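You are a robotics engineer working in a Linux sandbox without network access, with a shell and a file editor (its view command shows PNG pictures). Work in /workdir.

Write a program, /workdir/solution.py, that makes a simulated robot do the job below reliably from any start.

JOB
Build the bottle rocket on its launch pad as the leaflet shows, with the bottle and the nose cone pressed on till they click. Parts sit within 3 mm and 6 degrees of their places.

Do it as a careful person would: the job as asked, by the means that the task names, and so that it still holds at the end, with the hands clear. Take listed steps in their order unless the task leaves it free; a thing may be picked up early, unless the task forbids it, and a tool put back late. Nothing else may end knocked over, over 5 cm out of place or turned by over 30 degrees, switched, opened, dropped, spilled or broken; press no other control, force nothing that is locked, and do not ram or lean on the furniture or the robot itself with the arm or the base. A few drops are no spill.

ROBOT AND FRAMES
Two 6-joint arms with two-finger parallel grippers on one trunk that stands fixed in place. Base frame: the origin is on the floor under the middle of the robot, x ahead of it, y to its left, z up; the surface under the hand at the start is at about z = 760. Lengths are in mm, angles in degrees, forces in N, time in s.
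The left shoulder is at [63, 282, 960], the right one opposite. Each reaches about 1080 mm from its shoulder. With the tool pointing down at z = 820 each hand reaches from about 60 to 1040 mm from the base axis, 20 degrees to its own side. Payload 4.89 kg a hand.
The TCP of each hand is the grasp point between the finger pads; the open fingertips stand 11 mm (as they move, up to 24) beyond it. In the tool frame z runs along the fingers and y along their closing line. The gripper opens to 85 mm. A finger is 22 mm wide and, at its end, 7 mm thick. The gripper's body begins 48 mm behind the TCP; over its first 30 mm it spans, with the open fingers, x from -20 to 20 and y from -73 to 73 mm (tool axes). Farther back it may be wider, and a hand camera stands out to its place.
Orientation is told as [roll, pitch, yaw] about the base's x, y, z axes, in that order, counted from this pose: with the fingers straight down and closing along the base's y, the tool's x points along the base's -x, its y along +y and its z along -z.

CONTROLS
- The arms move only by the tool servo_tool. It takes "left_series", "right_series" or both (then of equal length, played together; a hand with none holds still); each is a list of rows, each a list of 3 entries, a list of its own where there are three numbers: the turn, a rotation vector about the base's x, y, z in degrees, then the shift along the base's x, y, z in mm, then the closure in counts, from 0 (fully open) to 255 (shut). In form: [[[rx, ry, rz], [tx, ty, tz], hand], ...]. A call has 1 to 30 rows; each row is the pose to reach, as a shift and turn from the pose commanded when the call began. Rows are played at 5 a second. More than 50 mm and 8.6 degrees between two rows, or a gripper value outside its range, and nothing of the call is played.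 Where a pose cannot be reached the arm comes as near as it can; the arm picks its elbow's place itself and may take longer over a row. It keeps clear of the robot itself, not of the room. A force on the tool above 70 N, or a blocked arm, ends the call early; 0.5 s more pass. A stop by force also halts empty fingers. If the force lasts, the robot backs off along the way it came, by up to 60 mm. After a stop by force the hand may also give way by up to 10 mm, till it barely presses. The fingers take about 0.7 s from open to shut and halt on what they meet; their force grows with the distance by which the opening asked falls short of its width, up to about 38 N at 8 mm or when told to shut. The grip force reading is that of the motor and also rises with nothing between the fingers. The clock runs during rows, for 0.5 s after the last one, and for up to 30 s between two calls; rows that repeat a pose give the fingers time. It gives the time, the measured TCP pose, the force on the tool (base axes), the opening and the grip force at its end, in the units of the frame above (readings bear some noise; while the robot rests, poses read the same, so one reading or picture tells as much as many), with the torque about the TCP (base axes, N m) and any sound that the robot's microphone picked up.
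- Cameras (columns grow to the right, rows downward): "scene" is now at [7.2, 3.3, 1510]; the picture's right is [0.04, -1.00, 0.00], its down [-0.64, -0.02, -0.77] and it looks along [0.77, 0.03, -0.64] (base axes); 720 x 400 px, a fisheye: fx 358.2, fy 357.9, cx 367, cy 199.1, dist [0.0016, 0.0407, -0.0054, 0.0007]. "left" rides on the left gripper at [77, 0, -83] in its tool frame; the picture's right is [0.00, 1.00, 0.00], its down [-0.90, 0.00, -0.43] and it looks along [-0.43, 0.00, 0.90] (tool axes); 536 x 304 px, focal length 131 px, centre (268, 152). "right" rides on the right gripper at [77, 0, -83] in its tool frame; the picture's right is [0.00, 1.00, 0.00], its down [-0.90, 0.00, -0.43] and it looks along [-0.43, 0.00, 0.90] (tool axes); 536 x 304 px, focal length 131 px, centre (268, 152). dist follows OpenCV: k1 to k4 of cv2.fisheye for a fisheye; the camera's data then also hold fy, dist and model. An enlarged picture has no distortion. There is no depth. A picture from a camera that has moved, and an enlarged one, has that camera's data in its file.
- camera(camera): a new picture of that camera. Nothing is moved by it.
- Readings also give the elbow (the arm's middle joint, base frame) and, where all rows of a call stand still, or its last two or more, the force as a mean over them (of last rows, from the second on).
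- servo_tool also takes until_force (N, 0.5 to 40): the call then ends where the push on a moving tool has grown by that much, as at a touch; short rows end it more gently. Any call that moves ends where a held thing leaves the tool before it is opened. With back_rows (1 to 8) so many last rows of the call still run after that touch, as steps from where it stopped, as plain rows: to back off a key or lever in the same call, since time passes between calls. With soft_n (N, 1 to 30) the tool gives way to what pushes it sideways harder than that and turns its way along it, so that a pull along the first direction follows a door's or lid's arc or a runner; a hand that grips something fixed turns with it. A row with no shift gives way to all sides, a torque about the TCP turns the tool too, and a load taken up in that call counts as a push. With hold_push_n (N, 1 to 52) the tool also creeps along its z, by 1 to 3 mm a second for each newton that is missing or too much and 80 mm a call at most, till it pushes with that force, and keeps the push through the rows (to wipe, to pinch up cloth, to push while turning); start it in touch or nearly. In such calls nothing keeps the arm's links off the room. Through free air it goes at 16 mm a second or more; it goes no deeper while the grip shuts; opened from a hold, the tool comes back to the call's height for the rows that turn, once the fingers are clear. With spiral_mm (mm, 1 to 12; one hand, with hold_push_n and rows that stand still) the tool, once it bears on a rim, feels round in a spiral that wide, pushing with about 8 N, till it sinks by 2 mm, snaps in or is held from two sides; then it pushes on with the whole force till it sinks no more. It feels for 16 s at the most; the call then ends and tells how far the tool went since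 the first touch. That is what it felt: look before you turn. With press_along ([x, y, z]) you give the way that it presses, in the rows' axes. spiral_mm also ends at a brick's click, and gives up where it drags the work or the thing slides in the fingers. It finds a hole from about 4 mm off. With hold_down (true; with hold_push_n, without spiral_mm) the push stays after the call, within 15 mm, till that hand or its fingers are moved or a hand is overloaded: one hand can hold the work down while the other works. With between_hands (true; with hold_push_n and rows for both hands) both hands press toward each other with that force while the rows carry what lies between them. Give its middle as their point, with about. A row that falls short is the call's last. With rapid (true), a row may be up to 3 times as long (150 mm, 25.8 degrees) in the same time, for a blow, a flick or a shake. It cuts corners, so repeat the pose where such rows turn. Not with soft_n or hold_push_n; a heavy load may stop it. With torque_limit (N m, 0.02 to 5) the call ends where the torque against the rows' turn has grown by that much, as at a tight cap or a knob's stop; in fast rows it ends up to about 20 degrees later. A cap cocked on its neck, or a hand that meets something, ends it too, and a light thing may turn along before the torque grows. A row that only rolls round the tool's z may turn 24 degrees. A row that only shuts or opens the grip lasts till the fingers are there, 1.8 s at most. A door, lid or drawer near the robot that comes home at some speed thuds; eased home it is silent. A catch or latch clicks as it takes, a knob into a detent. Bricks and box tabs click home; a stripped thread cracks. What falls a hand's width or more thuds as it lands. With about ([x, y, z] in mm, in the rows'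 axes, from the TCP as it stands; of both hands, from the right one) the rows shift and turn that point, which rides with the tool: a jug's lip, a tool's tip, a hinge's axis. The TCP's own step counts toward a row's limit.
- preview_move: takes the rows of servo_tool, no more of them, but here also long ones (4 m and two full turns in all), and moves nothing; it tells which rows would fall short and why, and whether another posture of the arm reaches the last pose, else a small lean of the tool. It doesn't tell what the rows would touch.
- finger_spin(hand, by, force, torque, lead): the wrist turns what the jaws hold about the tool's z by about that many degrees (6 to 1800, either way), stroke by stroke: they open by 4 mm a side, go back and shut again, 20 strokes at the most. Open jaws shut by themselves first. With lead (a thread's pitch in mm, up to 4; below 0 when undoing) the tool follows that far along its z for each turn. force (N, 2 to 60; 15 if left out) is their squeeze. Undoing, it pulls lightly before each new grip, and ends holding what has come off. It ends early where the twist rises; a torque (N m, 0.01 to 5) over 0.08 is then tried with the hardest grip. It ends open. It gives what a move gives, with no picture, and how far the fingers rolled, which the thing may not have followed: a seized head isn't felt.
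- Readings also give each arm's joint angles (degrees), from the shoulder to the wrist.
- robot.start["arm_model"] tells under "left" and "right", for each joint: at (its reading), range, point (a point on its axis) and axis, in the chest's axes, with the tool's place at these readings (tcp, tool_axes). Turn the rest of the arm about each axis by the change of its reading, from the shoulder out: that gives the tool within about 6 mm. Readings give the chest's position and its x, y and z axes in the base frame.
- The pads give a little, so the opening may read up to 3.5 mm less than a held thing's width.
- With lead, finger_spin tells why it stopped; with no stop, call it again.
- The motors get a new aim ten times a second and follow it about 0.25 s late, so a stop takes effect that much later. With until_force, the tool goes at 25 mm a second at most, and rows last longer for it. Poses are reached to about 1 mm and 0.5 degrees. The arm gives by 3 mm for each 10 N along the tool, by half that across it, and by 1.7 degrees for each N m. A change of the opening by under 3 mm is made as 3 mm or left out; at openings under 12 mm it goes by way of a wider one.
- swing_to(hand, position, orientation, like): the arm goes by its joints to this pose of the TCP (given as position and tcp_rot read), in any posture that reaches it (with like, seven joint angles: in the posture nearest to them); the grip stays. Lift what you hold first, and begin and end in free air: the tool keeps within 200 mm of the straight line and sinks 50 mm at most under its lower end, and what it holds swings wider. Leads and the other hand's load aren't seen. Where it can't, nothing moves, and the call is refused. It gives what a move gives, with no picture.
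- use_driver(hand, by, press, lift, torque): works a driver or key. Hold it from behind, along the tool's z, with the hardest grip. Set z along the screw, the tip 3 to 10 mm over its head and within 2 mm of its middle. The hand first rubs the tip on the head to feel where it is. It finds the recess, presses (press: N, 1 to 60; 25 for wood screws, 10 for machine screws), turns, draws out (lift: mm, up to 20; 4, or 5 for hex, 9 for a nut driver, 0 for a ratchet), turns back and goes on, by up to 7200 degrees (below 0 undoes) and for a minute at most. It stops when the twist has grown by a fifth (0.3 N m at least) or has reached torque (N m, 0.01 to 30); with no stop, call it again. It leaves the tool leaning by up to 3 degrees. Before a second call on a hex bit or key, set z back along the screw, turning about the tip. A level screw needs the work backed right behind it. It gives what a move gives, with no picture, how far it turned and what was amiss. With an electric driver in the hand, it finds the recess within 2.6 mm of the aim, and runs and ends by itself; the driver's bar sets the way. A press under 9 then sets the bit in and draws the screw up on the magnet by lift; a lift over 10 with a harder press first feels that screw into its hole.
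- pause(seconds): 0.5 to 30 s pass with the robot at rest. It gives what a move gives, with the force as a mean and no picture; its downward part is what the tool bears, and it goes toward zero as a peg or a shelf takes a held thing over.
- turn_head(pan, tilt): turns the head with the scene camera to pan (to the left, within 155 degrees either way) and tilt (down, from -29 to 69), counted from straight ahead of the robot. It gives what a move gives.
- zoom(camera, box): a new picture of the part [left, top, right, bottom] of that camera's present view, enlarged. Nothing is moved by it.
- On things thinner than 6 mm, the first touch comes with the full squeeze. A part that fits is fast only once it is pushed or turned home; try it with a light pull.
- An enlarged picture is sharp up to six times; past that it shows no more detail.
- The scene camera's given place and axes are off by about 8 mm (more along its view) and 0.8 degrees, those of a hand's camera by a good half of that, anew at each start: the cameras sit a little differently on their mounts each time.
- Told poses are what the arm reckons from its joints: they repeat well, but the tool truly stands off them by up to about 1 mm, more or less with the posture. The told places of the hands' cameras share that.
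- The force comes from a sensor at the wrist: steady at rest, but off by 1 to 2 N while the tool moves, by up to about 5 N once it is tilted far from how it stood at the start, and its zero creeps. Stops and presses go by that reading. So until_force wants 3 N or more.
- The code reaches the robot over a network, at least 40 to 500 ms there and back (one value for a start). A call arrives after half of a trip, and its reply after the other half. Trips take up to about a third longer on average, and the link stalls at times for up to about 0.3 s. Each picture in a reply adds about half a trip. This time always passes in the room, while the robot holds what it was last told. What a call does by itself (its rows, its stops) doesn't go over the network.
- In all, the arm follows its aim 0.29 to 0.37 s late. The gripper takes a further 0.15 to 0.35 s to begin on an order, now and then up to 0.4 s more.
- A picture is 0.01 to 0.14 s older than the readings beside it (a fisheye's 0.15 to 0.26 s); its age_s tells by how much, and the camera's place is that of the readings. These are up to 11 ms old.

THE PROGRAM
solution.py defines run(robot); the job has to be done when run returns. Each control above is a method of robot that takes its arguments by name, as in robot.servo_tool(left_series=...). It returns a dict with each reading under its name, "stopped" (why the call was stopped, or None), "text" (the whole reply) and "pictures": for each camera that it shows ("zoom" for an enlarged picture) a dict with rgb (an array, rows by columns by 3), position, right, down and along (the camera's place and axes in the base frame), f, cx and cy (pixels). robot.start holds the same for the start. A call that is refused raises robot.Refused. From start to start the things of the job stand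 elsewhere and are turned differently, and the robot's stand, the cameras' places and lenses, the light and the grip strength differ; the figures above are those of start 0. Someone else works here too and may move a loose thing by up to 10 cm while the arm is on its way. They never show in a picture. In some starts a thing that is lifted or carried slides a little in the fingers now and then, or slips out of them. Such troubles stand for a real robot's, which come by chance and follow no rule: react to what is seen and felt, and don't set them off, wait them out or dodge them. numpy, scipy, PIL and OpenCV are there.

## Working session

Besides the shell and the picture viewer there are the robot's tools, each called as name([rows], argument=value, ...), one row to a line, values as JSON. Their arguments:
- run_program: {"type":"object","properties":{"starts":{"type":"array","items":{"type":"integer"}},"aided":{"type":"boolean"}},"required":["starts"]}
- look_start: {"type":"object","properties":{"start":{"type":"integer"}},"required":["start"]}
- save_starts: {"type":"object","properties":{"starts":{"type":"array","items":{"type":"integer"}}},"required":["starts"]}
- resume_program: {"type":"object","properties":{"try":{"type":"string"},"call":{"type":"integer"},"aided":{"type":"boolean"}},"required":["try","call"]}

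Start 0 reads:
time_s: 0.0
left_position: [643.4, 296.2, 1030.9]
left_tcp_rot: [0.0, -0.2, 0.0]
left_force: [0.0, 0.0, 0.0]
left_wrist_torque: [0.0, 0.0, 0.0]
left_grip_width: 85.2
left_gripper_force: 0.1
left_joint angles: [-1.0, 13.8, 0.0, 91.0, 105.0, 90.0, -1.0]
left_elbow: [161.8, 415.1, 1373.0]
right_position: [520.1, -208.3, 1058.5]
right_tcp_rot: [0.0, 0.0, 0.0]
right_force: [0.0, 0.0, 0.0]
right_wrist_torque: [0.0, 0.0, 0.0]
right_grip_width: 85.2
right_gripper_force: 0.1
right_joint angles: [9.4, 0.8, 0.0, 101.7, 102.5, 90.0, 9.4]
right_elbow: [63.9, -412.1, 1385.0]
chest position: [-0.1, 0.0, 960.0]
chest axes: [[1.0, -0.0002, 0.0], [0.0002, 1.0, 0.0], [0.0, 0.0, 1.0]]
head pan, tilt: [2.1, 39.8]
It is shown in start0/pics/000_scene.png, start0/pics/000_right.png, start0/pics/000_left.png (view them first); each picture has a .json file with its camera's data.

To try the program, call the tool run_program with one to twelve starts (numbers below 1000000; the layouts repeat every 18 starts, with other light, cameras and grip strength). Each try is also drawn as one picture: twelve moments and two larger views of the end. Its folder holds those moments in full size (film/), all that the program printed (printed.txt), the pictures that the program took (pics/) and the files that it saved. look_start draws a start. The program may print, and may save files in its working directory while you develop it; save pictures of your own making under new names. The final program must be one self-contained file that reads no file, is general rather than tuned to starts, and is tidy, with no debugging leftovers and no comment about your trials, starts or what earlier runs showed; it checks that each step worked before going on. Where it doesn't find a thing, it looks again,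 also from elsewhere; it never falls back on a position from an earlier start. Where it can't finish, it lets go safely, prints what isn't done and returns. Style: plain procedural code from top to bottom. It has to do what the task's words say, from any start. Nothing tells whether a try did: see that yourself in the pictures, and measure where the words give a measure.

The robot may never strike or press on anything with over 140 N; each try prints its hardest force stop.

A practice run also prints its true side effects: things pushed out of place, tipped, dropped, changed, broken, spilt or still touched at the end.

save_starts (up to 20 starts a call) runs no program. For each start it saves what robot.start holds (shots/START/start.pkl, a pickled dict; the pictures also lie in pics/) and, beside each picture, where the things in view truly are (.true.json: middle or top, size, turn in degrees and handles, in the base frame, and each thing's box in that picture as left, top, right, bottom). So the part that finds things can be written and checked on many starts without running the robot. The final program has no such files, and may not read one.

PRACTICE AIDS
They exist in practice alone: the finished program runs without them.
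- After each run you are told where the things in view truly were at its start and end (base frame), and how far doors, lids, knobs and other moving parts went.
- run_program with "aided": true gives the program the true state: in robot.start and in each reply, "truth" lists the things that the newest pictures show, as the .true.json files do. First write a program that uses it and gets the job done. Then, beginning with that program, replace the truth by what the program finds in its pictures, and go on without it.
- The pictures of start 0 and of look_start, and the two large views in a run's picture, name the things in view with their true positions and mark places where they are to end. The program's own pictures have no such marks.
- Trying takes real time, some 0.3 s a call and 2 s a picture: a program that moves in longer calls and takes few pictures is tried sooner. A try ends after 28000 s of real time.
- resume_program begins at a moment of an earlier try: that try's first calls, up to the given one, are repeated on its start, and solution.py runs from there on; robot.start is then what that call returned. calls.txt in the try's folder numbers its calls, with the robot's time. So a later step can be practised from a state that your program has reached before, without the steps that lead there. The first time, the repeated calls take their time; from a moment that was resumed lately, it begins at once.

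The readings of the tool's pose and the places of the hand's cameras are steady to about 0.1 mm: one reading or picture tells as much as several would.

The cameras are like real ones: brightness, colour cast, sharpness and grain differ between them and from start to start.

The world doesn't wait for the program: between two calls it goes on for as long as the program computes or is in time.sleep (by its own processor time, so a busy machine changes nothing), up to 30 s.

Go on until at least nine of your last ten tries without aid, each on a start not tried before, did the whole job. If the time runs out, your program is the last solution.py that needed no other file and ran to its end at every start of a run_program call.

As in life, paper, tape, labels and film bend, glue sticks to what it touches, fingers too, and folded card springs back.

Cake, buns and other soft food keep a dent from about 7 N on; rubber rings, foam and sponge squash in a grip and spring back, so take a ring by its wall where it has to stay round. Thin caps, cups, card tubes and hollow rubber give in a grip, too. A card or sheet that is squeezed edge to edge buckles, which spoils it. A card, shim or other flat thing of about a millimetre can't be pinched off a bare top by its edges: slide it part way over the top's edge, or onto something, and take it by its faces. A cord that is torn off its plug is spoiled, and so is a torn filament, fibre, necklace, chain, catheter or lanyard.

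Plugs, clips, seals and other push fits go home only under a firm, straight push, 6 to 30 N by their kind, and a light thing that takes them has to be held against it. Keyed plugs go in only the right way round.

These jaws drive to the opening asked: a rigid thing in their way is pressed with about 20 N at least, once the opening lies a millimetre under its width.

```bash
cd /workdir; ls -laR . | head -50; cat start0/pics/*.json
```

```text
.:
total 16
drwxr-xr-x  4 agent agent 4096 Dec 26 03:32 .
drwxr-xr-x 22 root  root  4096 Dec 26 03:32 ..
drwxr-xr-x  2 agent agent 4096 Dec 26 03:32 pics
drwxr-xr-x  3 agent agent 4096 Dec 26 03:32 start0

./pics:
total 8
drwxr-xr-x 2 agent agent 4096 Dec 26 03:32 .
drwxr-xr-x 4 agent agent 4096 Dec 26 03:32 ..

./start0:
total 12
drwxr-xr-x 3 agent agent 4096 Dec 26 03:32 .
drwxr-xr-x 4 agent agent 4096 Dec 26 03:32 ..
drwxr-xr-x 2 agent agent 4096 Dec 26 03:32 pics

./start0/pics:
total 852
drwxr-xr-x 2 agent agent   4096 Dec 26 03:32 .
drwxr-xr-x 3 agent agent   4096 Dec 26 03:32 ..
-rw-r--r-- 1 agent agent    195 Jan  1  1970 000_left.json
-rw-r--r-- 1 agent agent 241244 Jan  1  1970 000_left.png
-rw-r--r-- 1 agent agent    196 Jan  1  1970 000_right.json
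-rw-r--r-- 1 agent agent 244314 Jan  1  1970 000_right.png
-rw-r--r-- 1 agent agent    268 Jan  1  1970 000_scene.json
-rw-r--r-- 1 agent agent 360644 Jan  1  1970 000_scene.png
{"position": [566.3, 296.4, 1113.5], "right": [-0.0001, 1.0, -0.0001], "down": [0.9016, 0.0002, 0.4327], "along": [0.4327, -0.0001, -0.9016], "f": 130.6, "cx": 268.0, "cy": 152.0, "age_s": 0.047}{"position": [441.5, -207.4, 1142.2], "right": [-0.0005, 1.0, -0.0006], "down": [0.9025, 0.0006, 0.4308], "along": [0.4308, -0.0003, -0.9025], "f": 130.6, "cx": 268.0, "cy": 152.0, "age_s": 0.044}{"position": [7.2, 3.3, 1510.0], "right": [0.0361, -0.9993, 0.0], "down": [-0.6393, -0.0231, -0.7686], "along": [0.7681, 0.0277, -0.6397], "f": 358.2, "cx": 367.0, "cy": 199.1, "fy": 357.9, "dist": [0.0016, 0.0407, -0.0054, 0.0007], "model": "fisheye", "age_s": 0.186}
```

View /workdir/start0/pics/000_scene.png

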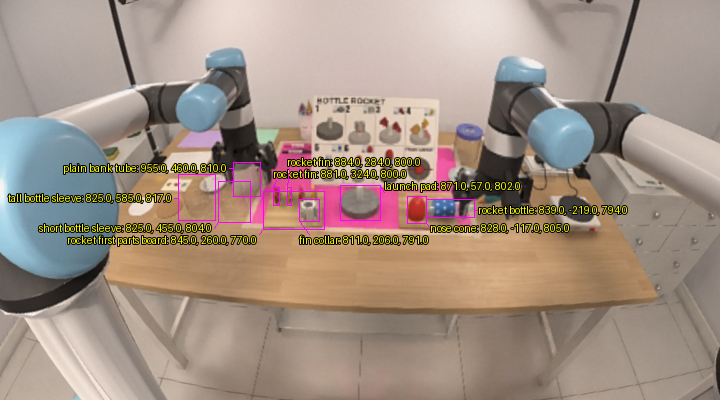

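View /workdir/start0/pics/000_right.png

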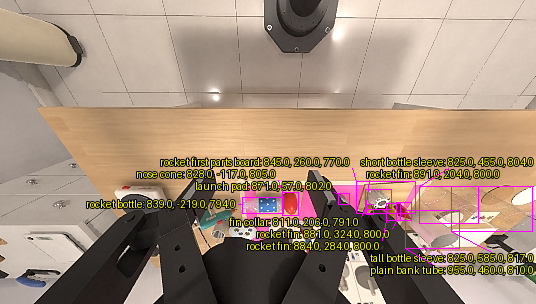

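View /workdir/start0/pics/000_left.png

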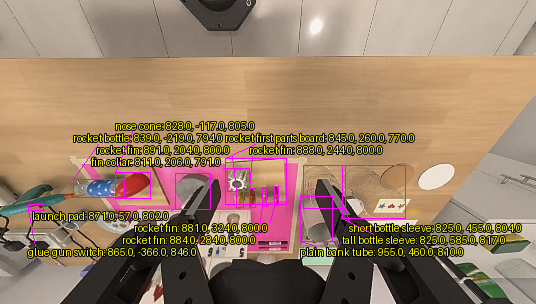

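save_starts(starts=[0,1,2,3,4,5,6,7,8,9,10,11,12,13,14,15,16,17])

```text
shots/0: start.pkl, pics/000_scene.true.json, pics/000_right.true.json, pics/000_left.true.json
shots/1: start.pkl, pics/000_scene.true.json, pics/000_right.true.json, pics/000_left.true.json
shots/2: start.pkl, pics/000_scene.true.json, pics/000_right.true.json, pics/000_left.true.json
shots/3: start.pkl, pics/000_scene.true.json, pics/000_right.true.json, pics/000_left.true.json
shots/4: start.pkl, pics/000_scene.true.json, pics/000_right.true.json, pics/000_left.true.json
shots/5: start.pkl, pics/000_scene.true.json, pics/000_right.true.json, pics/000_left.true.json
shots/6: start.pkl, pics/000_scene.true.json, pics/000_right.true.json, pics/000_left.true.json
shots/7: start.pkl, pics/000_scene.true.json, pics/000_right.true.json, pics/000_left.true.json
shots/8: start.pkl, pics/000_scene.true.json, pics/000_right.true.json, pics/000_left.true.json
shots/9: start.pkl, pics/000_scene.true.json, pics/000_right.true.json, pics/000_left.true.json
shots/10: start.pkl, pics/000_scene.true.json, pics/000_right.true.json, pics/000_left.true.json
shots/11: start.pkl, pics/000_scene.true.json, pics/000_right.true.json, pics/000_left.true.json
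shots/12: start.pkl, pics/000_scene.true.json, pics/000_right.true.json, pics/000_left.true.json
shots/13: start.pkl, pics/000_scene.true.json, pics/000_right.true.json, pics/000_left.true.json
shots/14: start.pkl, pics/000_scene.true.json, pics/000_right.true.json, pics/000_left.true.json
shots/15: start.pkl, pics/000_scene.true.json, pics/000_right.true.json, pics/000_left.true.json
shots/16: start.pkl, pics/000_scene.true.json, pics/000_right.true.json, pics/000_left.true.json
shots/17: start.pkl, pics/000_scene.true.json, pics/000_right.true.json, pics/000_left.true.json
```

```bash
cd /workdir; ls -R shots | head -40; cat shots/0/pics/*scene*.true.json; nproc; free -g; python3 -c "import cv2, scipy, numpy; print(cv2.__version__, scipy.__version__, numpy.__version__)"; pip list 2>/dev/null
```

```text
shots:
0
1
10
11
12
13
14
15
16
17
2
3
4
5
6
7
8
9

shots/0:
pics
start.pkl

shots/0/pics:
000_left.json
000_left.png
000_left.true.json
000_right.json
000_right.png
000_right.true.json
000_scene.json
000_scene.png
000_scene.true.json

shots/1:
pics
start.pkl

shots/1/pics:
{"time_s": 0.0, "things": [{"name": "launch pad", "centre": [871.0, 57.0, 802.0], "size": [124.0, 124.0, 85.0], "yaw": -82.0, "tilt": 0, "foot_top_z": [760.0, 845.0], "box": [340, 185, 380, 220]}, {"name": "fin collar", "centre": [811.0, 206.0, 791.0], "size": [59.0, 59.0, 45.0], "yaw": 140.0, "tilt": 0, "foot_top_z": [769.0, 814.0], "box": [299, 199, 319, 221]}, {"name": "rocket fin", "centre": [881.0, 324.0, 800.0], "size": [53.0, 10.0, 62.0], "yaw": 5.0, "tilt": 0, "foot_top_z": [769.0, 831.0], "box": [273, 187, 279, 205]}, {"name": "rocket fin", "centre": [884.0, 284.0, 800.0], "size": [53.0, 10.0, 62.0], "yaw": 5.0, "tilt": 0, "foot_top_z": [769.0, 831.0], "box": [287, 187, 291, 205]}, {"name":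 "rocket fin", "centre": [888.0, 244.0, 800.0], "size": [53.0, 10.0, 62.0], "yaw": 5.0, "tilt": 0, "foot_top_z": [769.0, 831.0]}, {"name": "rocket fin", "centre": [891.0, 204.0, 800.0], "size": [53.0, 10.0, 62.0], "yaw": 5.0, "tilt": 0, "foot_top_z": [769.0, 831.0]}, {"name": "rocket bottle", "centre": [839.0, -219.0, 794.0], "size": [52.0, 52.0, 147.0], "yaw": 4.0, "tilt": 92, "foot_top_z": [757.0, 831.0], "box": [426, 199, 474, 217]}, {"name": "nose cone", "centre": [828.0, -117.0, 805.0], "size": [57.0, 57.0, 72.0], "yaw": -90.0, "tilt": 0, "foot_top_z": [769.0, 841.0], "box": [407, 196, 426, 223]}, {"name": "short bottle sleeve", "centre": [825.0, 455.0, 804.0], "size": [92.0, 92.0, 88.0], "yaw": -90.0, "tilt": 0, "foot_top_z": [760.0, 848.0], "box": [218, 181, 250, 222]}, {"name": "rocket first parts board", "centre": [845.0, 260.0, 770.0], "size": [180.0, 170.0, 20.0], "yaw": -85.0, "tilt": 0, "foot_top_z": [760.0, 780.0], "box": [263, 191, 324, 229]}, {"name": "tall bottle sleeve", "centre": [825.0, 585.0, 817.0], "size": [92.0, 92.0, 115.0], "yaw": -90.0, "tilt": 0, "foot_top_z": [760.0, 875.0], "box": [178, 174, 215, 220]}, {"name": "plain bank tube", "centre": [955.0, 460.0, 810.0], "size": [92.0, 92.0, 100.0], "yaw": -90.0, "tilt": 0, "foot_top_z": [760.0, 860.0], "box": [233, 162, 260, 196]}, {"name": "glue gun switch", "centre": [865.0, -366.0, 846.0], "moves": "turns", "axis": [-1.0, 0.0, 0.0], "pivot": [865.0, -366.0, 846.0], "now": -12.0, "shut_open": [-12.0, 12.0]}]}2
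               total        used        free      shared  buff/cache   available
Mem:               3           0           3           0           0           3
Swap:              0           0           0
4.12.0 1.16.1 2.3.5
```

```bash
cd /workdir; cat > show_truth.py <<'E'
import json,sys
for s in range(18):
    seen={}
    for c in ['scene','left','right']:
        for t in json.load(open(f'shots/{s}/pics/000_{c}.true.json'))['things']:
            seen[(t['name'],tuple(t.get('centre',[])))]=t
    print('--',s)
    for k,t in sorted(seen.items()):
        print('  ',t['name'],t.get('centre'),t.get('size'),t.get('yaw'),t.get('tilt'),t.get('foot_top_z'), {a:b for a,b in t.items() if a not in('name','centre','size','yaw','tilt','foot_top_z','box','moves','axis','pivot','now','shut_open')} or '')
E
python3 show_truth.py; python3 -c "
import pickle
d=pickle.load(open('shots/0/start.pkl','rb'))
for k,v in d.items():
    if k!='pictures': print(k,':',v)
print(d['pictures']['scene'].keys())
"
```

```text
-- 0
   fin collar [811.0, 206.0, 791.0] [59.0, 59.0, 45.0] 140.0 0 [769.0, 814.0] 
   glue gun switch [865.0, -366.0, 846.0] None None None None 
   launch pad [871.0, 57.0, 802.0] [124.0, 124.0, 85.0] -82.0 0 [760.0, 845.0] 
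   nose cone [828.0, -117.0, 805.0] [57.0, 57.0, 72.0] -90.0 0 [769.0, 841.0] 
   plain bank tube [955.0, 460.0, 810.0] [92.0, 92.0, 100.0] -90.0 0 [760.0, 860.0] 
   rocket bottle [839.0, -219.0, 794.0] [52.0, 52.0, 147.0] 4.0 92 [757.0, 831.0] 
   rocket fin [881.0, 324.0, 800.0] [53.0, 10.0, 62.0] 5.0 0 [769.0, 831.0] 
   rocket fin [884.0, 284.0, 800.0] [53.0, 10.0, 62.0] 5.0 0 [769.0, 831.0] 
   rocket fin [888.0, 244.0, 800.0] [53.0, 10.0, 62.0] 5.0 0 [769.0, 831.0] 
   rocket fin [891.0, 204.0, 800.0] [53.0, 10.0, 62.0] 5.0 0 [769.0, 831.0] 
   rocket first parts board [845.0, 260.0, 770.0] [180.0, 170.0, 20.0] -85.0 0 [760.0, 780.0] 
   short bottle sleeve [825.0, 455.0, 804.0] [92.0, 92.0, 88.0] -90.0 0 [760.0, 848.0] 
   tall bottle sleeve [825.0, 585.0, 817.0] [92.0, 92.0, 115.0] -90.0 0 [760.0, 875.0] 
-- 1
   fin collar [818.0, 245.0, 791.0] [59.0, 59.0, 45.0] -88.0 0 [769.0, 814.0] 
   glue gun switch [865.0, -366.0, 846.0] None None None None 
   glue gun trigger [865.0, -405.0, 804.0] None None None None {'handles': [[865.0, -406.0, 796.0]]}
   hot glue gun [865.0, -396.0, 815.0] [164.0, 66.0, 111.0] 90.0 0 [759.0, 871.0] 
   hot glue stick [865.0, -436.0, 865.0] [7.0, 7.0, 100.0] 0.0 60 [836.0, 893.0] 
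   launch pad [853.0, 47.0, 802.0] [124.0, 124.0, 85.0] -85.0 0 [760.0, 845.0] 
   nose cone [828.0, -117.0, 805.0] [57.0, 57.0, 72.0] -90.0 0 [769.0, 841.0] 
   rocket bottle [859.0, -209.0, 794.0] [52.0, 52.0, 147.0] 50.0 92 [758.0, 831.0] 
   rocket fin [901.0, 308.0, 800.0] [53.0, 10.0, 62.0] 2.0 0 [769.0, 831.0] 
   rocket fin [902.0, 268.0, 800.0] [53.0, 10.0, 62.0] 2.0 0 [769.0, 831.0] 
   rocket fin [904.0, 228.0, 800.0] [53.0, 10.0, 62.0] 2.0 0 [769.0, 831.0] 
   rocket fin [905.0, 189.0, 800.0] [53.0, 10.0, 62.0] 2.0 0 [769.0, 831.0] 
   rocket first parts board [861.0, 247.0, 770.0] [180.0, 170.0, 20.0] -88.0 0 [760.0, 780.0] 
   rocket second parts board [860.0, -155.0, 772.0] [180.0, 170.0, 25.0] -90.0 0 [760.0, 785.0] 
   short bottle sleeve [825.0, 455.0, 804.0] [92.0, 92.0, 88.0] -90.0 0 [760.0, 848.0] 
   tall bottle sleeve [825.0, 585.0, 817.0] [92.0, 92.0, 115.0] -90.0 0 [760.0, 875.0] 
-- 2
   fin collar [662.0, 257.0, 791.0] [59.0, 59.0, 45.0] -87.0 0 [769.0, 814.0] 
   glue gun switch [715.0, -366.0, 846.0] None None None None 
   launch pad [674.0, 75.0, 802.0] [124.0, 124.0, 85.0] -98.0 0 [760.0, 845.0] 
   nose cone [680.0, -148.0, 805.0] [57.0, 57.0, 72.0] -85.0 0 [769.0, 841.0] 
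   plain bank tube [805.0, 460.0, 810.0] [92.0, 92.0, 100.0] -90.0 0 [760.0, 860.0] 
   rocket bottle [746.0, -86.0, 795.0] [52.0, 52.0, 147.0] 152.0 98 [748.0, 841.0] 
   rocket fin [744.0, 320.0, 800.0] [53.0, 10.0, 62.0] 3.0 0 [769.0, 831.0] 
   rocket fin [746.0, 280.0, 800.0] [53.0, 10.0, 62.0] 3.0 0 [769.0, 831.0] 
   rocket fin [748.0, 241.0, 800.0] [53.0, 10.0, 62.0] 3.0 0 [769.0, 831.0] 
   rocket fin [749.0, 201.0, 800.0] [53.0, 10.0, 62.0] 3.0 0 [769.0, 831.0] 
   rocket first parts board [705.0, 259.0, 770.0] [180.0, 170.0, 20.0] -87.0 0 [760.0, 780.0] 
   rocket second parts board [715.0, -183.0, 772.0] [180.0, 170.0, 25.0] -85.0 0 [760.0, 785.0] 
   short bottle sleeve [675.0, 455.0, 804.0] [92.0, 92.0, 88.0] -90.0 0 [760.0, 848.0] 
   tall bottle sleeve [675.0, 585.0, 817.0] [92.0, 92.0, 115.0] -90.0 0 [760.0, 875.0] 
-- 3
   fin collar [772.0, 214.0, 791.0] [59.0, 59.0, 45.0] -106.0 0 [769.0, 814.0] 
   launch pad [819.0, -22.0, 802.0] [124.0, 124.0, 85.0] -83.0 0 [760.0, 845.0] 
   nose cone [776.0, -223.0, 805.0] [57.0, 57.0, 72.0] -91.0 0 [769.0, 841.0] 
   rocket bottle [866.0, -199.0, 794.0] [52.0, 52.0, 147.0] 144.0 92 [757.0, 831.0] 
   rocket fin [852.0, 95.0, 800.0] [53.0, 10.0, 62.0] 0.0 0 [769.0, 831.0] 
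   rocket fin [852.0, 135.0, 800.0] [53.0, 10.0, 62.0] 0.0 0 [769.0, 831.0] 
   rocket fin [852.0, 175.0, 800.0] [53.0, 10.0, 62.0] 0.0 0 [769.0, 831.0] 
   rocket fin [852.0, 215.0, 800.0] [53.0, 10.0, 62.0] 0.0 0 [769.0, 831.0] 
   rocket first parts board [810.0, 155.0, 770.0] [180.0, 170.0, 20.0] -90.0 0 [760.0, 780.0] 
   rocket second parts board [807.0, -261.0, 772.0] [180.0, 170.0, 25.0] -91.0 0 [760.0, 785.0] 
   short bottle sleeve [775.0, 355.0, 804.0] [92.0, 92.0, 88.0] -90.0 0 [760.0, 848.0] 
   tall bottle sleeve [775.0, 485.0, 817.0] [92.0, 92.0, 115.0] -90.0 0 [760.0, 875.0] 
-- 4
   fin collar [765.0, 229.0, 791.0] [59.0, 59.0, 45.0] -83.0 0 [769.0, 814.0] 
   glue gun switch [815.0, -366.0, 846.0] None None None None 
   launch pad [790.0, 39.0, 802.0] [124.0, 124.0, 85.0] -78.0 0 [760.0, 845.0] 
   nose cone [781.0, -130.0, 805.0] [57.0, 57.0, 72.0] -86.0 0 [769.0, 841.0] 
   rocket bottle [853.0, -205.0, 842.0] [52.0, 52.0, 147.0] -86.0 0 [769.0, 916.0] 
   rocket fin [842.0, 299.0, 800.0] [53.0, 10.0, 62.0] 7.0 0 [769.0, 831.0] 
   rocket fin [847.0, 260.0, 800.0] [53.0, 10.0, 62.0] 7.0 0 [769.0, 831.0] 
   rocket fin [851.0, 220.0, 800.0] [53.0, 10.0, 62.0] 7.0 0 [769.0, 831.0] 
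   rocket fin [856.0, 180.0, 800.0] [53.0, 10.0, 62.0] 7.0 0 [769.0, 831.0] 
   rocket first parts board [808.0, 235.0, 770.0] [180.0, 170.0, 20.0] -83.0 0 [760.0, 780.0] 
   rocket second parts board [816.0, -165.0, 772.0] [180.0, 170.0, 25.0] -86.0 0 [760.0, 785.0] 
   short bottle sleeve [775.0, 455.0, 804.0] [92.0, 92.0, 88.0] -90.0 0 [760.0, 848.0] 
   tall bottle sleeve [775.0, 585.0, 817.0] [92.0, 92.0, 115.0] -90.0 0 [760.0, 875.0] 
-- 5
   fin collar [717.0, 305.0, 791.0] [59.0, 59.0, 45.0] -90.0 0 [769.0, 814.0] 
   glue gun switch [765.0, -316.0, 846.0] None None None None 
   hot glue gun [765.0, -346.0, 815.0] [164.0, 66.0, 111.0] 90.0 0 [759.0, 871.0] 
   hot glue stick [765.0, -386.0, 865.0] [7.0, 7.0, 100.0] 0.0 60 [836.0, 893.0] 
   launch pad [779.0, 99.0, 802.0] [124.0, 124.0, 85.0] -94.0 0 [760.0, 845.0] 
   nose cone [728.0, -67.0, 805.0] [57.0, 57.0, 72.0] -90.0 0 [769.0, 841.0] 
   plain bank tube [855.0, 510.0, 810.0] [92.0, 92.0, 100.0] -90.0 0 [760.0, 860.0] 
   rocket bottle [795.0, -147.0, 842.0] [52.0, 52.0, 147.0] -90.0 0 [769.0, 916.0] 
   rocket fin [802.0, 245.0, 800.0] [53.0, 10.0, 62.0] 0.0 0 [769.0, 831.0] 
   rocket fin [802.0, 285.0, 800.0] [53.0, 10.0, 62.0] 0.0 0 [769.0, 831.0] 
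   rocket fin [802.0, 325.0, 800.0] [53.0, 10.0, 62.0] 0.0 0 [769.0, 831.0] 
   rocket fin [802.0, 365.0, 800.0] [53.0, 10.0, 62.0] 0.0 0 [769.0, 831.0] 
   rocket first parts board [760.0, 305.0, 770.0] [180.0, 170.0, 20.0] -90.0 0 [760.0, 780.0] 
   rocket second parts board [760.0, -105.0, 772.0] [180.0, 170.0, 25.0] -90.0 0 [760.0, 785.0] 
   short bottle sleeve [725.0, 505.0, 804.0] [92.0, 92.0, 88.0] -90.0 0 [760.0, 848.0] 
   tall bottle sleeve [725.0, 635.0, 817.0] [92.0, 92.0, 115.0] -90.0 0 [760.0, 875.0] 
-- 6
   fin collar [811.0, 176.0, 791.0] [59.0, 59.0, 45.0] 139.0 0 [769.0, 814.0] 
   glue gun switch [865.0, -366.0, 846.0] None None None None 
   hot glue gun [865.0, -396.0, 815.0] [164.0, 66.0, 111.0] 90.0 0 [759.0, 871.0] 
   hot glue stick [865.0, -436.0, 865.0] [7.0, 7.0, 100.0] 0.0 60 [836.0, 893.0] 
   hot glue stick [977.0, -395.0, 813.0] [7.0, 7.0, 100.0] 61.0 15 [764.0, 862.0] 
   hot glue stick [995.0, -426.0, 813.0] [7.0, 7.0, 100.0] 180.0 16 [764.0, 862.0] 
   launch pad [867.0, 30.0, 802.0] [124.0, 124.0, 85.0] -84.0 0 [760.0, 845.0] 
   nose cone [828.0, -117.0, 805.0] [57.0, 57.0, 72.0] -90.0 0 [769.0, 841.0] 
   rocket bottle [830.0, -212.0, 794.0] [52.0, 52.0, 147.0] 81.0 92 [757.0, 831.0] 
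   rocket fin [891.0, 301.0, 800.0] [53.0, 10.0, 62.0] 1.0 0 [769.0, 831.0] 
   rocket fin [892.0, 262.0, 800.0] [53.0, 10.0, 62.0] 1.0 0 [769.0, 831.0] 
   rocket fin [893.0, 222.0, 800.0] [53.0, 10.0, 62.0] 1.0 0 [769.0, 831.0] 
   rocket fin [894.0, 182.0, 800.0] [53.0, 10.0, 62.0] 1.0 0 [769.0, 831.0] 
   rocket first parts board [851.0, 240.0, 770.0] [180.0, 170.0, 20.0] -89.0 0 [760.0, 780.0] 
   rocket second parts board [860.0, -155.0, 772.0] [180.0, 170.0, 25.0] -90.0 0 [760.0, 785.0] 
   short bottle sleeve [825.0, 455.0, 804.0] [92.0, 92.0, 88.0] -90.0 0 [760.0, 848.0] 
-- 7
   fin collar [770.0, 368.0, 791.0] [59.0, 59.0, 45.0] -174.0 0 [769.0, 814.0] 
   glue gun switch [815.0, -316.0, 846.0] None None None None 
   hot glue gun [815.0, -346.0, 815.0] [164.0, 66.0, 111.0] 90.0 0 [759.0, 871.0] 
   hot glue stick [815.0, -386.0, 865.0] [7.0, 7.0, 100.0] 0.0 60 [836.0, 893.0] 
   launch pad [841.0, 86.0, 802.0] [124.0, 124.0, 85.0] -91.0 0 [760.0, 845.0] 
   nose cone [775.0, -73.0, 805.0] [57.0, 57.0, 72.0] -90.0 0 [769.0, 841.0] 
   plain bank tube [905.0, 510.0, 810.0] [92.0, 92.0, 100.0] -90.0 0 [760.0, 860.0] 
   rocket bottle [749.0, -160.0, 794.0] [52.0, 52.0, 147.0] -143.0 92 [757.0, 832.0] 
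   rocket fin [852.0, 237.0, 800.0] [53.0, 10.0, 62.0] -1.0 0 [769.0, 831.0] 
   rocket fin [852.0, 277.0, 800.0] [53.0, 10.0, 62.0] -1.0 0 [769.0, 831.0] 
   rocket fin [853.0, 317.0, 800.0] [53.0, 10.0, 62.0] -1.0 0 [769.0, 831.0] 
   rocket fin [853.0, 357.0, 800.0] [53.0, 10.0, 62.0] -1.0 0 [769.0, 831.0] 
   rocket first parts board [811.0, 298.0, 770.0] [180.0, 170.0, 20.0] -91.0 0 [760.0, 780.0] 
   rocket second parts board [807.0, -110.0, 772.0] [180.0, 170.0, 25.0] -90.0 0 [760.0, 785.0] 
   short bottle sleeve [775.0, 505.0, 804.0] [92.0, 92.0, 88.0] -90.0 0 [760.0, 848.0] 
   tall bottle sleeve [775.0, 635.0, 817.0] [92.0, 92.0, 115.0] -90.0 0 [760.0, 875.0] 
-- 8
   coin [858.0, -395.0, 765.0] [24.0, 24.0, 2.0] 110.0 0 [764.0, 766.0] 
   fin collar [828.0, 198.0, 782.0] [59.0, 59.0, 45.0] 2.0 0 [760.0, 805.0] 
   glue gun switch [715.0, -466.0, 846.0] None None None None 
   hot glue gun [715.0, -496.0, 815.0] [164.0, 66.0, 111.0] 90.0 0 [759.0, 871.0] 
   hot glue stick [715.0, -536.0, 865.0] [7.0, 7.0, 100.0] 0.0 60 [836.0, 893.0] 
   hot glue stick [827.0, -495.0, 813.0] [7.0, 7.0, 100.0] 61.0 15 [764.0, 862.0] 
   launch pad [679.0, -49.0, 802.0] [124.0, 124.0, 85.0] -90.0 0 [760.0, 845.0] 
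   nose cone [678.0, -217.0, 805.0] [57.0, 57.0, 72.0] -89.0 0 [769.0, 841.0] 
   rocket bottle [707.0, -317.0, 794.0] [52.0, 52.0, 147.0] 49.0 92 [757.0, 831.0] 
   rocket fin [709.0, 222.0, 800.0] [53.0, 10.0, 62.0] 6.0 0 [769.0, 831.0] 
   rocket fin [714.0, 182.0, 800.0] [53.0, 10.0, 62.0] 6.0 0 [769.0, 831.0] 
   rocket fin [718.0, 143.0, 800.0] [53.0, 10.0, 62.0] 6.0 0 [769.0, 831.0] 
   rocket fin [722.0, 103.0, 800.0] [53.0, 10.0, 62.0] 6.0 0 [769.0, 831.0] 
   rocket first parts board [674.0, 158.0, 770.0] [180.0, 170.0, 20.0] -84.0 0 [760.0, 780.0] 
   rocket second parts board [711.0, -254.0, 772.0] [180.0, 170.0, 25.0] -89.0 0 [760.0, 785.0] 
   short bottle sleeve [675.0, 355.0, 804.0] [92.0, 92.0, 88.0] -90.0 0 [760.0, 848.0] 
-- 9
   fin collar [765.0, 187.0, 791.0] [59.0, 59.0, 45.0] -59.0 0 [769.0, 814.0] 
   glue gun switch [815.0, -366.0, 846.0] None None None None 
   hot glue gun [815.0, -396.0, 815.0] [164.0, 66.0, 111.0] 90.0 0 [759.0, 871.0] 
   hot glue stick [815.0, -436.0, 865.0] [7.0, 7.0, 100.0] 0.0 60 [836.0, 893.0] 
   launch pad [810.0, 50.0, 802.0] [124.0, 124.0, 85.0] -90.0 0 [760.0, 845.0] 
   nose cone [778.0, -117.0, 805.0] [57.0, 57.0, 72.0] -90.0 0 [769.0, 841.0] 
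   plain bank tube [905.0, 460.0, 810.0] [92.0, 92.0, 100.0] -90.0 0 [760.0, 860.0] 
   rocket bottle [857.0, -105.0, 794.0] [52.0, 52.0, 147.0] -119.0 92 [757.0, 831.0] 
   rocket fin [847.0, 209.0, 800.0] [53.0, 10.0, 62.0] -1.0 0 [769.0, 831.0] 
   rocket fin [848.0, 249.0, 800.0] [53.0, 10.0, 62.0] -1.0 0 [769.0, 831.0] 
   rocket fin [849.0, 289.0, 800.0] [53.0, 10.0, 62.0] -1.0 0 [769.0, 831.0] 
   rocket fin [850.0, 329.0, 800.0] [53.0, 10.0, 62.0] -1.0 0 [769.0, 831.0] 
   rocket first parts board [807.0, 270.0, 770.0] [180.0, 170.0, 20.0] -91.0 0 [760.0, 780.0] 
   rocket second parts board [810.0, -155.0, 772.0] [180.0, 170.0, 25.0] -90.0 0 [760.0, 785.0] 
   short bottle sleeve [775.0, 455.0, 804.0] [92.0, 92.0, 88.0] -90.0 0 [760.0, 848.0] 
   tall bottle sleeve [775.0, 585.0, 817.0] [92.0, 92.0, 115.0] -90.0 0 [760.0, 875.0] 
-- 10
   coin [958.0, -395.0, 765.0] [24.0, 24.0, 2.0] 110.0 0 [764.0, 766.0] 
   fin collar [767.0, 155.0, 791.0] [59.0, 59.0, 45.0] -90.0 0 [769.0, 814.0] 
   glue gun switch [815.0, -466.0, 846.0] None None None None 
   glue gun trigger [815.0, -505.0, 804.0] None None None None {'handles': [[815.0, -506.0, 796.0]]}
   hot glue gun [815.0, -496.0, 815.0] [164.0, 66.0, 111.0] 90.0 0 [759.0, 871.0] 
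   hot glue stick [815.0, -536.0, 865.0] [7.0, 7.0, 100.0] 0.0 60 [836.0, 893.0] 
   hot glue stick [927.0, -495.0, 813.0] [7.0, 7.0, 100.0] 61.0 15 [764.0, 862.0] 
   hot glue stick [963.0, -495.0, 813.0] [7.0, 7.0, 100.0] -60.0 15 [764.0, 862.0] 
   launch pad [771.0, -43.0, 802.0] [124.0, 124.0, 85.0] -97.0 0 [760.0, 845.0] 
   nose cone [778.0, -217.0, 805.0] [57.0, 57.0, 72.0] -90.0 0 [769.0, 841.0] 
   rocket bottle [771.0, -316.0, 795.0] [52.0, 52.0, 147.0] 132.0 91 [761.0, 829.0] 
   rocket fin [852.0, 95.0, 800.0] [53.0, 10.0, 62.0] 0.0 0 [769.0, 831.0] 
   rocket fin [852.0, 135.0, 800.0] [53.0, 10.0, 62.0] 0.0 0 [769.0, 831.0] 
   rocket fin [852.0, 175.0, 800.0] [53.0, 10.0, 62.0] 0.0 0 [769.0, 831.0] 
   rocket fin [852.0, 215.0, 800.0] [53.0, 10.0, 62.0] 0.0 0 [769.0, 831.0] 
   rocket second parts board [810.0, -255.0, 772.0] [180.0, 170.0, 25.0] -90.0 0 [760.0, 785.0] 
-- 11
   fin collar [716.0, 266.0, 791.0] [59.0, 59.0, 45.0] 101.0 0 [769.0, 814.0] 
   glue gun switch [765.0, -316.0, 846.0] None None None None 
   glue gun trigger [765.0, -355.0, 804.0] None None None None {'handles': [[765.0, -356.0, 796.0]]}
   hot glue gun [765.0, -346.0, 815.0] [164.0, 66.0, 111.0] 90.0 0 [759.0, 871.0] 
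   hot glue stick [765.0, -386.0, 865.0] [7.0, 7.0, 100.0] 0.0 60 [836.0, 893.0] 
   launch pad [789.0, 117.0, 802.0] [124.0, 124.0, 85.0] -90.0 0 [760.0, 845.0] 
   nose cone [726.0, -94.0, 805.0] [57.0, 57.0, 72.0] -90.0 0 [769.0, 841.0] 
   rocket bottle [802.0, -74.0, 794.0] [52.0, 52.0, 147.0] -146.0 92 [757.0, 831.0] 
   rocket fin [802.0, 346.0, 800.0] [53.0, 10.0, 62.0] 1.0 0 [769.0, 831.0] 
   rocket fin [803.0, 266.0, 800.0] [53.0, 10.0, 62.0] 1.0 0 [769.0, 831.0] 
   rocket fin [803.0, 306.0, 800.0] [53.0, 10.0, 62.0] 1.0 0 [769.0, 831.0] 
   rocket fin [804.0, 226.0, 800.0] [53.0, 10.0, 62.0] 1.0 0 [769.0, 831.0] 
   rocket first parts board [761.0, 286.0, 770.0] [180.0, 170.0, 20.0] -89.0 0 [760.0, 780.0] 
   rocket second parts board [758.0, -132.0, 772.0] [180.0, 170.0, 25.0] -90.0 0 [760.0, 785.0] 
   short bottle sleeve [725.0, 505.0, 804.0] [92.0, 92.0, 88.0] -90.0 0 [760.0, 848.0] 
   tall bottle sleeve [725.0, 635.0, 817.0] [92.0, 92.0, 115.0] -90.0 0 [760.0, 875.0] 
-- 12
   fin collar [818.0, 140.0, 791.0] [59.0, 59.0, 45.0] -87.0 0 [769.0, 814.0] 
   glue gun switch [865.0, -466.0, 846.0] None None None None 
   glue gun trigger [865.0, -505.0, 804.0] None None None None {'handles': [[865.0, -506.0, 796.0]]}
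   hot glue gun [865.0, -496.0, 815.0] [164.0, 66.0, 111.0] 90.0 0 [759.0, 871.0] 
   hot glue stick [865.0, -536.0, 865.0] [7.0, 7.0, 100.0] 0.0 60 [836.0, 893.0] 
   launch pad [849.0, -51.0, 802.0] [124.0, 124.0, 85.0] -74.0 0 [760.0, 845.0] 
   nose cone [830.0, -238.0, 805.0] [57.0, 57.0, 72.0] -94.0 0 [769.0, 841.0] 
   rocket bottle [920.0, -263.0, 795.0] [52.0, 52.0, 147.0] 10.0 91 [761.0, 829.0] 
   rocket fin [899.0, 205.0, 800.0] [53.0, 10.0, 62.0] 3.0 0 [769.0, 831.0] 
   rocket fin [901.0, 165.0, 800.0] [53.0, 10.0, 62.0] 3.0 0 [769.0, 831.0] 
   rocket fin [904.0, 125.0, 800.0] [53.0, 10.0, 62.0] 3.0 0 [769.0, 831.0] 
   rocket fin [906.0, 85.0, 800.0] [53.0, 10.0, 62.0] 3.0 0 [769.0, 831.0] 
   rocket first parts board [861.0, 142.0, 770.0] [180.0, 170.0, 20.0] -87.0 0 [760.0, 780.0] 
   rocket second parts board [860.0, -278.0, 772.0] [180.0, 170.0, 25.0] -94.0 0 [760.0, 785.0] 
   short bottle sleeve [825.0, 355.0, 804.0] [92.0, 92.0, 88.0] -90.0 0 [760.0, 848.0] 
   tall bottle sleeve [825.0, 485.0, 817.0] [92.0, 92.0, 115.0] -90.0 0 [760.0, 875.0] 
-- 13
   fin collar [717.0, 205.0, 791.0] [59.0, 59.0, 45.0] -90.0 0 [769.0, 814.0] 
   glue gun switch [765.0, -416.0, 846.0] None None None None 
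   hot glue gun [765.0, -446.0, 815.0] [164.0, 66.0, 111.0] 90.0 0 [759.0, 871.0] 
   hot glue stick [765.0, -486.0, 865.0] [7.0, 7.0, 100.0] 0.0 60 [836.0, 893.0] 
   launch pad [757.0, -19.0, 802.0] [124.0, 124.0, 85.0] -101.0 0 [760.0, 845.0] 
   nose cone [728.0, -167.0, 805.0] [57.0, 57.0, 72.0] -90.0 0 [769.0, 841.0] 
   plain bank tube [855.0, 410.0, 810.0] [92.0, 92.0, 100.0] -90.0 0 [760.0, 860.0] 
   rocket bottle [835.0, -206.0, 794.0] [52.0, 52.0, 147.0] 32.0 92 [757.0, 831.0] 
   rocket fin [802.0, 145.0, 800.0] [53.0, 10.0, 62.0] 0.0 0 [769.0, 831.0] 
   rocket fin [802.0, 185.0, 800.0] [53.0, 10.0, 62.0] 0.0 0 [769.0, 831.0] 
   rocket fin [802.0, 225.0, 800.0] [53.0, 10.0, 62.0] 0.0 0 [769.0, 831.0] 
   rocket fin [802.0, 265.0, 800.0] [53.0, 10.0, 62.0] 0.0 0 [769.0, 831.0] 
   rocket first parts board [760.0, 205.0, 770.0] [180.0, 170.0, 20.0] -90.0 0 [760.0, 780.0] 
   rocket second parts board [760.0, -205.0, 772.0] [180.0, 170.0, 25.0] -90.0 0 [760.0, 785.0] 
   short bottle sleeve [725.0, 405.0, 804.0] [92.0, 92.0, 88.0] -90.0 0 [760.0, 848.0] 
   tall bottle sleeve [725.0, 535.0, 817.0] [92.0, 92.0, 115.0] -90.0 0 [760.0, 875.0] 
-- 14
   fin collar [762.0, 131.0, 791.0] [59.0, 59.0, 45.0] 31.0 0 [769.0, 814.0] 
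   launch pad [772.0, -51.0, 802.0] [124.0, 124.0, 85.0] -83.0 0 [760.0, 845.0] 
   nose cone [775.0, -246.0, 805.0] [57.0, 57.0, 72.0] -85.0 0 [769.0, 841.0] 
   rocket bottle [859.0, -248.0, 794.0] [52.0, 52.0, 147.0] -124.0 92 [757.0, 831.0] 
   rocket fin [837.0, 77.0, 800.0] [53.0, 10.0, 62.0] -10.0 0 [769.0, 831.0] 
   rocket fin [844.0, 117.0, 800.0] [53.0, 10.0, 62.0] -10.0 0 [769.0, 831.0] 
   rocket fin [851.0, 156.0, 800.0] [53.0, 10.0, 62.0] -10.0 0 [769.0, 831.0] 
   rocket fin [858.0, 196.0, 800.0] [53.0, 10.0, 62.0] -10.0 0 [769.0, 831.0] 
   rocket first parts board [806.0, 144.0, 770.0] [180.0, 170.0, 20.0] -100.0 0 [760.0, 780.0] 
   short bottle sleeve [775.0, 355.0, 804.0] [92.0, 92.0, 88.0] -90.0 0 [760.0, 848.0] 
-- 15
   card ear [928.0, 490.0, 783.0] [27.0, 13.0, 38.0] -75.0 0 [764.0, 802.0] 
   fin collar [662.0, 222.0, 791.0] [59.0, 59.0, 45.0] -95.0 0 [769.0, 814.0] 
   glue gun switch [715.0, -416.0, 846.0] None None None None 
   launch pad [718.0, 24.0, 802.0] [124.0, 124.0, 85.0] -81.0 0 [760.0, 845.0] 
   nose cone [676.0, -192.0, 805.0] [57.0, 57.0, 72.0] -89.0 0 [769.0, 841.0] 
   plain bank tube [805.0, 410.0, 810.0] [92.0, 92.0, 100.0] -90.0 0 [760.0, 860.0] 
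   rocket bottle [775.0, -178.0, 794.0] [52.0, 52.0, 147.0] -32.0 92 [757.0, 831.0] 
   rocket fin [741.0, 155.0, 800.0] [53.0, 10.0, 62.0] -5.0 0 [769.0, 831.0] 
   rocket fin [744.0, 195.0, 800.0] [53.0, 10.0, 62.0] -5.0 0 [769.0, 831.0] 
   rocket fin [748.0, 235.0, 800.0] [53.0, 10.0, 62.0] -5.0 0 [769.0, 831.0] 
   rocket fin [751.0, 275.0, 800.0] [53.0, 10.0, 62.0] -5.0 0 [769.0, 831.0] 
   rocket first parts board [704.0, 219.0, 770.0] [180.0, 170.0, 20.0] -95.0 0 [760.0, 780.0] 
   rocket second parts board [708.0, -230.0, 772.0] [180.0, 170.0, 25.0] -89.0 0 [760.0, 785.0] 
   short bottle sleeve [675.0, 405.0, 804.0] [92.0, 92.0, 88.0] -90.0 0 [760.0, 848.0] 
   slotted card lid [805.0, 540.0, 767.0] [99.0, 99.0, 14.0] -90.0 0 [760.0, 774.0] 
   tall bottle sleeve [675.0, 535.0, 817.0] [92.0, 92.0, 115.0] -90.0 0 [760.0, 875.0] 
-- 16
   fin collar [717.0, 305.0, 791.0] [59.0, 59.0, 45.0] -90.0 0 [769.0, 814.0] 
   glue gun switch [765.0, -316.0, 846.0] None None None None 
   hot glue gun [765.0, -346.0, 815.0] [164.0, 66.0, 111.0] 90.0 0 [759.0, 871.0] 
   hot glue stick [765.0, -386.0, 865.0] [7.0, 7.0, 100.0] 0.0 60 [836.0, 893.0] 
   launch pad [746.0, 123.0, 802.0] [124.0, 124.0, 85.0] -97.0 0 [760.0, 845.0] 
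   nose cone [724.0, -72.0, 805.0] [57.0, 57.0, 72.0] -94.0 0 [769.0, 841.0] 
   plain bank tube [855.0, 510.0, 810.0] [92.0, 92.0, 100.0] -90.0 0 [760.0, 860.0] 
   rocket bottle [798.0, -59.0, 794.0] [52.0, 52.0, 147.0] 170.0 92 [757.0, 831.0] 
   rocket fin [802.0, 245.0, 800.0] [53.0, 10.0, 62.0] 0.0 0 [769.0, 831.0] 
   rocket fin [802.0, 285.0, 800.0] [53.0, 10.0, 62.0] 0.0 0 [769.0, 831.0] 
   rocket fin [802.0, 325.0, 800.0] [53.0, 10.0, 62.0] 0.0 0 [769.0, 831.0] 
   rocket fin [802.0, 365.0, 800.0] [53.0, 10.0, 62.0] 0.0 0 [769.0, 831.0] 
   rocket first parts board [760.0, 305.0, 770.0] [180.0, 170.0, 20.0] -90.0 0 [760.0, 780.0] 
   rocket second parts board [753.0, -112.0, 772.0] [180.0, 170.0, 25.0] -94.0 0 [760.0, 785.0] 
   short bottle sleeve [725.0, 505.0, 804.0] [92.0, 92.0, 88.0] -90.0 0 [760.0, 848.0] 
   tall bottle sleeve [725.0, 635.0, 817.0] [92.0, 92.0, 115.0] -90.0 0 [760.0, 875.0] 
-- 17
   fin collar [818.0, 284.0, 791.0] [59.0, 59.0, 45.0] -164.0 0 [769.0, 814.0] 
   glue gun switch [865.0, -366.0, 846.0] None None None None 
   glue gun trigger [865.0, -405.0, 804.0] None None None None {'handles': [[865.0, -406.0, 796.0]]}
   hot glue gun [865.0, -396.0, 815.0] [164.0, 66.0, 111.0] 90.0 0 [759.0, 871.0] 
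   hot glue stick [865.0, -436.0, 865.0] [7.0, 7.0, 100.0] 0.0 60 [836.0, 893.0] 
   launch pad [854.0, 35.0, 802.0] [124.0, 124.0, 85.0] -107.0 0 [760.0, 845.0] 
   nose cone [820.0, -122.0, 805.0] [57.0, 57.0, 72.0] -86.0 0 [769.0, 841.0] 
   rocket bottle [857.0, -222.0, 795.0] [52.0, 52.0, 147.0] 81.0 90 [766.0, 823.0] 
   rocket fin [898.0, 324.0, 800.0] [53.0, 10.0, 62.0] 4.0 0 [769.0, 831.0] 
   rocket fin [901.0, 284.0, 800.0] [53.0, 10.0, 62.0] 4.0 0 [769.0, 831.0] 
   rocket fin [903.0, 244.0, 800.0] [53.0, 10.0, 62.0] 4.0 0 [769.0, 831.0] 
   rocket fin [906.0, 204.0, 800.0] [53.0, 10.0, 62.0] 4.0 0 [769.0, 831.0] 
   rocket first parts board [860.0, 262.0, 770.0] [180.0, 170.0, 20.0] -86.0 0 [760.0, 780.0] 
   rocket second parts board [855.0, -158.0, 772.0] [180.0, 170.0, 25.0] -86.0 0 [760.0, 785.0] 
   short bottle sleeve [825.0, 455.0, 804.0] [92.0, 92.0, 88.0] -90.0 0 [760.0, 848.0] 
   tall bottle sleeve [825.0, 585.0, 817.0] [92.0, 92.0, 115.0] -90.0 0 [760.0, 875.0] 
stopped : None
text : time_s: 0.0
left_position: [643.4, 296.2, 1030.9]
left_tcp_rot: [0.0, -0.2, 0.0]
left_force: [0.0, 0.0, 0.0]
left_wrist_torque: [0.0, 0.0, 0.0]
left_grip_width: 85.2
left_gripper_force: 0.1
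left_joint angles: [-1.0, 13.8, 0.0, 91.0, 105.0, 90.0, -1.0]
left_elbow: [161.8, 415.1, 1373.0]
right_position: [520.1, -208.3, 1058.5]
right_tcp_rot: [0.0, 0.0, 0.0]
right_force: [0.0, 0.0, 0.0]
right_wrist_torque: [0.0, 0.0, 0.0]
right_grip_width: 85.2
right_gripper_force: 0.1
right_joint angles: [9.4, 0.8, 0.0, 101.7, 102.5, 90.0, 9.4]
right_elbow: [63.9, -412.1, 1385.0]
chest position: [-0.1, 0.0, 960.0]
chest axes: [[1.0, -0.0002, 0.0], [0.0002, 1.0, 0.0], [0.0, 0.0, 1.0]]
head pan, tilt: [2.1, 39.8]
time_s : 0.0
left_position : [643.4, 296.2, 1030.9]
left_tcp_rot : [0.0, -0.2, 0.0]
left_force : [0.0, 0.0, 0.0]
left_wrist_torque : [0.0, 0.0, 0.0]
left_grip_width : 85.2
left_gripper_force : 0.1
left_joint angles : [-1.0, 13.8, 0.0, 91.0, 105.0, 90.0, -1.0]
left_elbow : [161.8, 415.1, 1373.0]
right_position : [520.1, -208.3, 1058.5]
right_tcp_rot : [0.0, 0.0, 0.0]
right_force : [0.0, 0.0, 0.0]
right_wrist_torque : [0.0, 0.0, 0.0]
right_grip_width : 85.2
right_gripper_force : 0.1
right_joint angles : [9.4, 0.8, 0.0, 101.7, 102.5, 90.0, 9.4]
right_elbow : [63.9, -412.1, 1385.0]
chest position : [-0.1, 0.0, 960.0]
chest axes : [[1.0, -0.0002, 0.0], [0.0002, 1.0, 0.0], [0.0, 0.0, 1.0]]
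head pan, tilt : [2.1, 39.8]
arm_model : {'left': {'at': [-1.01, 13.79, 0.0, 91.02, 104.97, 90.04, -0.98], 'range': [[-170.0, 170.0], [-95.0, 112.0], [0.0, 0.0], [2.0, 164.0], [-66.0, 273.0], [-170.0, 170.0], [-175.0, 175.0]], 'point': [[60.0, 420.0, 0.0], [62.4, 282.0, 0.0], [62.4, 282.0, 0.0], [161.5, 414.8, 412.7], [540.4, 421.5, 312.5], [542.6, 294.5, 312.5], [642.9, 296.4, 212.8]], 'axis': [[0.0, 0.0, -1.0], [-0.0177, 0.9998, 0.0], [0.0, 0.0, 0.0], [-0.0177, 0.9998, 0.0], [0.0177, -0.9998, 0.0], [0.9998, 0.0177, 0.0028], [-0.0028, -0.0008, 1.0]], 'slides': [False, False, False, False, False, False, False], 'tcp': [643.3, 296.5, 70.8], 'tool_axes': [[-1.0, -0.0005, -0.0028], [-0.0005, 1.0, 0.0008], [0.0028, 0.0008, -1.0]]}, 'right': {'at': [9.39, 0.76, 0.0, 101.67, 102.47, 89.98, 9.38], 'range': [[-170.0, 170.0], [-95.0, 112.0], [0.0, 0.0], [2.0, 164.0], [-66.0, 273.0], [-170.0, 170.0], [-175.0, 175.0]], 'point': [[60.0, -420.0, 0.0], [37.5, -283.9, 0.0], [37.5, -283.9, 0.0], [64.5, -412.2, 425.0], [442.1, -349.7, 340.5], [421.4, -224.4, 340.5], [520.1, -208.0, 240.6]], 'axis': [[0.0, 0.0, 1.0], [-0.1632, 0.9866, 0.0], [0.0, 0.0, 0.0], [-0.1632, 0.9866, 0.0], [0.1632, -0.9866, 0.0], [-0.9866, -0.1632, -0.0006], [0.0005, 0.0005, -1.0]], 'slides': [False, False, False, False, False, False, False], 'tcp': [520.2, -208.0, 98.6], 'tool_axes': [[-1.0, -0.0003, -0.0005], [-0.0003, 1.0, 0.0005], [0.0005, 0.0005, -1.0]]}}
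dict_keys(['position', 'right', 'down', 'along', 'f', 'cx', 'cy', 'fy', 'dist', 'model', 'age_s', 'rgb'])
```

```bash
cd /workdir; python3 -c "
from PIL import Image
W=Image.new('RGB',(720*3,400*3))
for k in range(2):
  for i in range(9):
    W.paste(Image.open(f'shots/{i+9*k}/pics/000_scene.png'),((i%3)*720,(i//3)*400))
  W.save(f'/tmp/m{k}.png')
"
```

```text
(no output)
```

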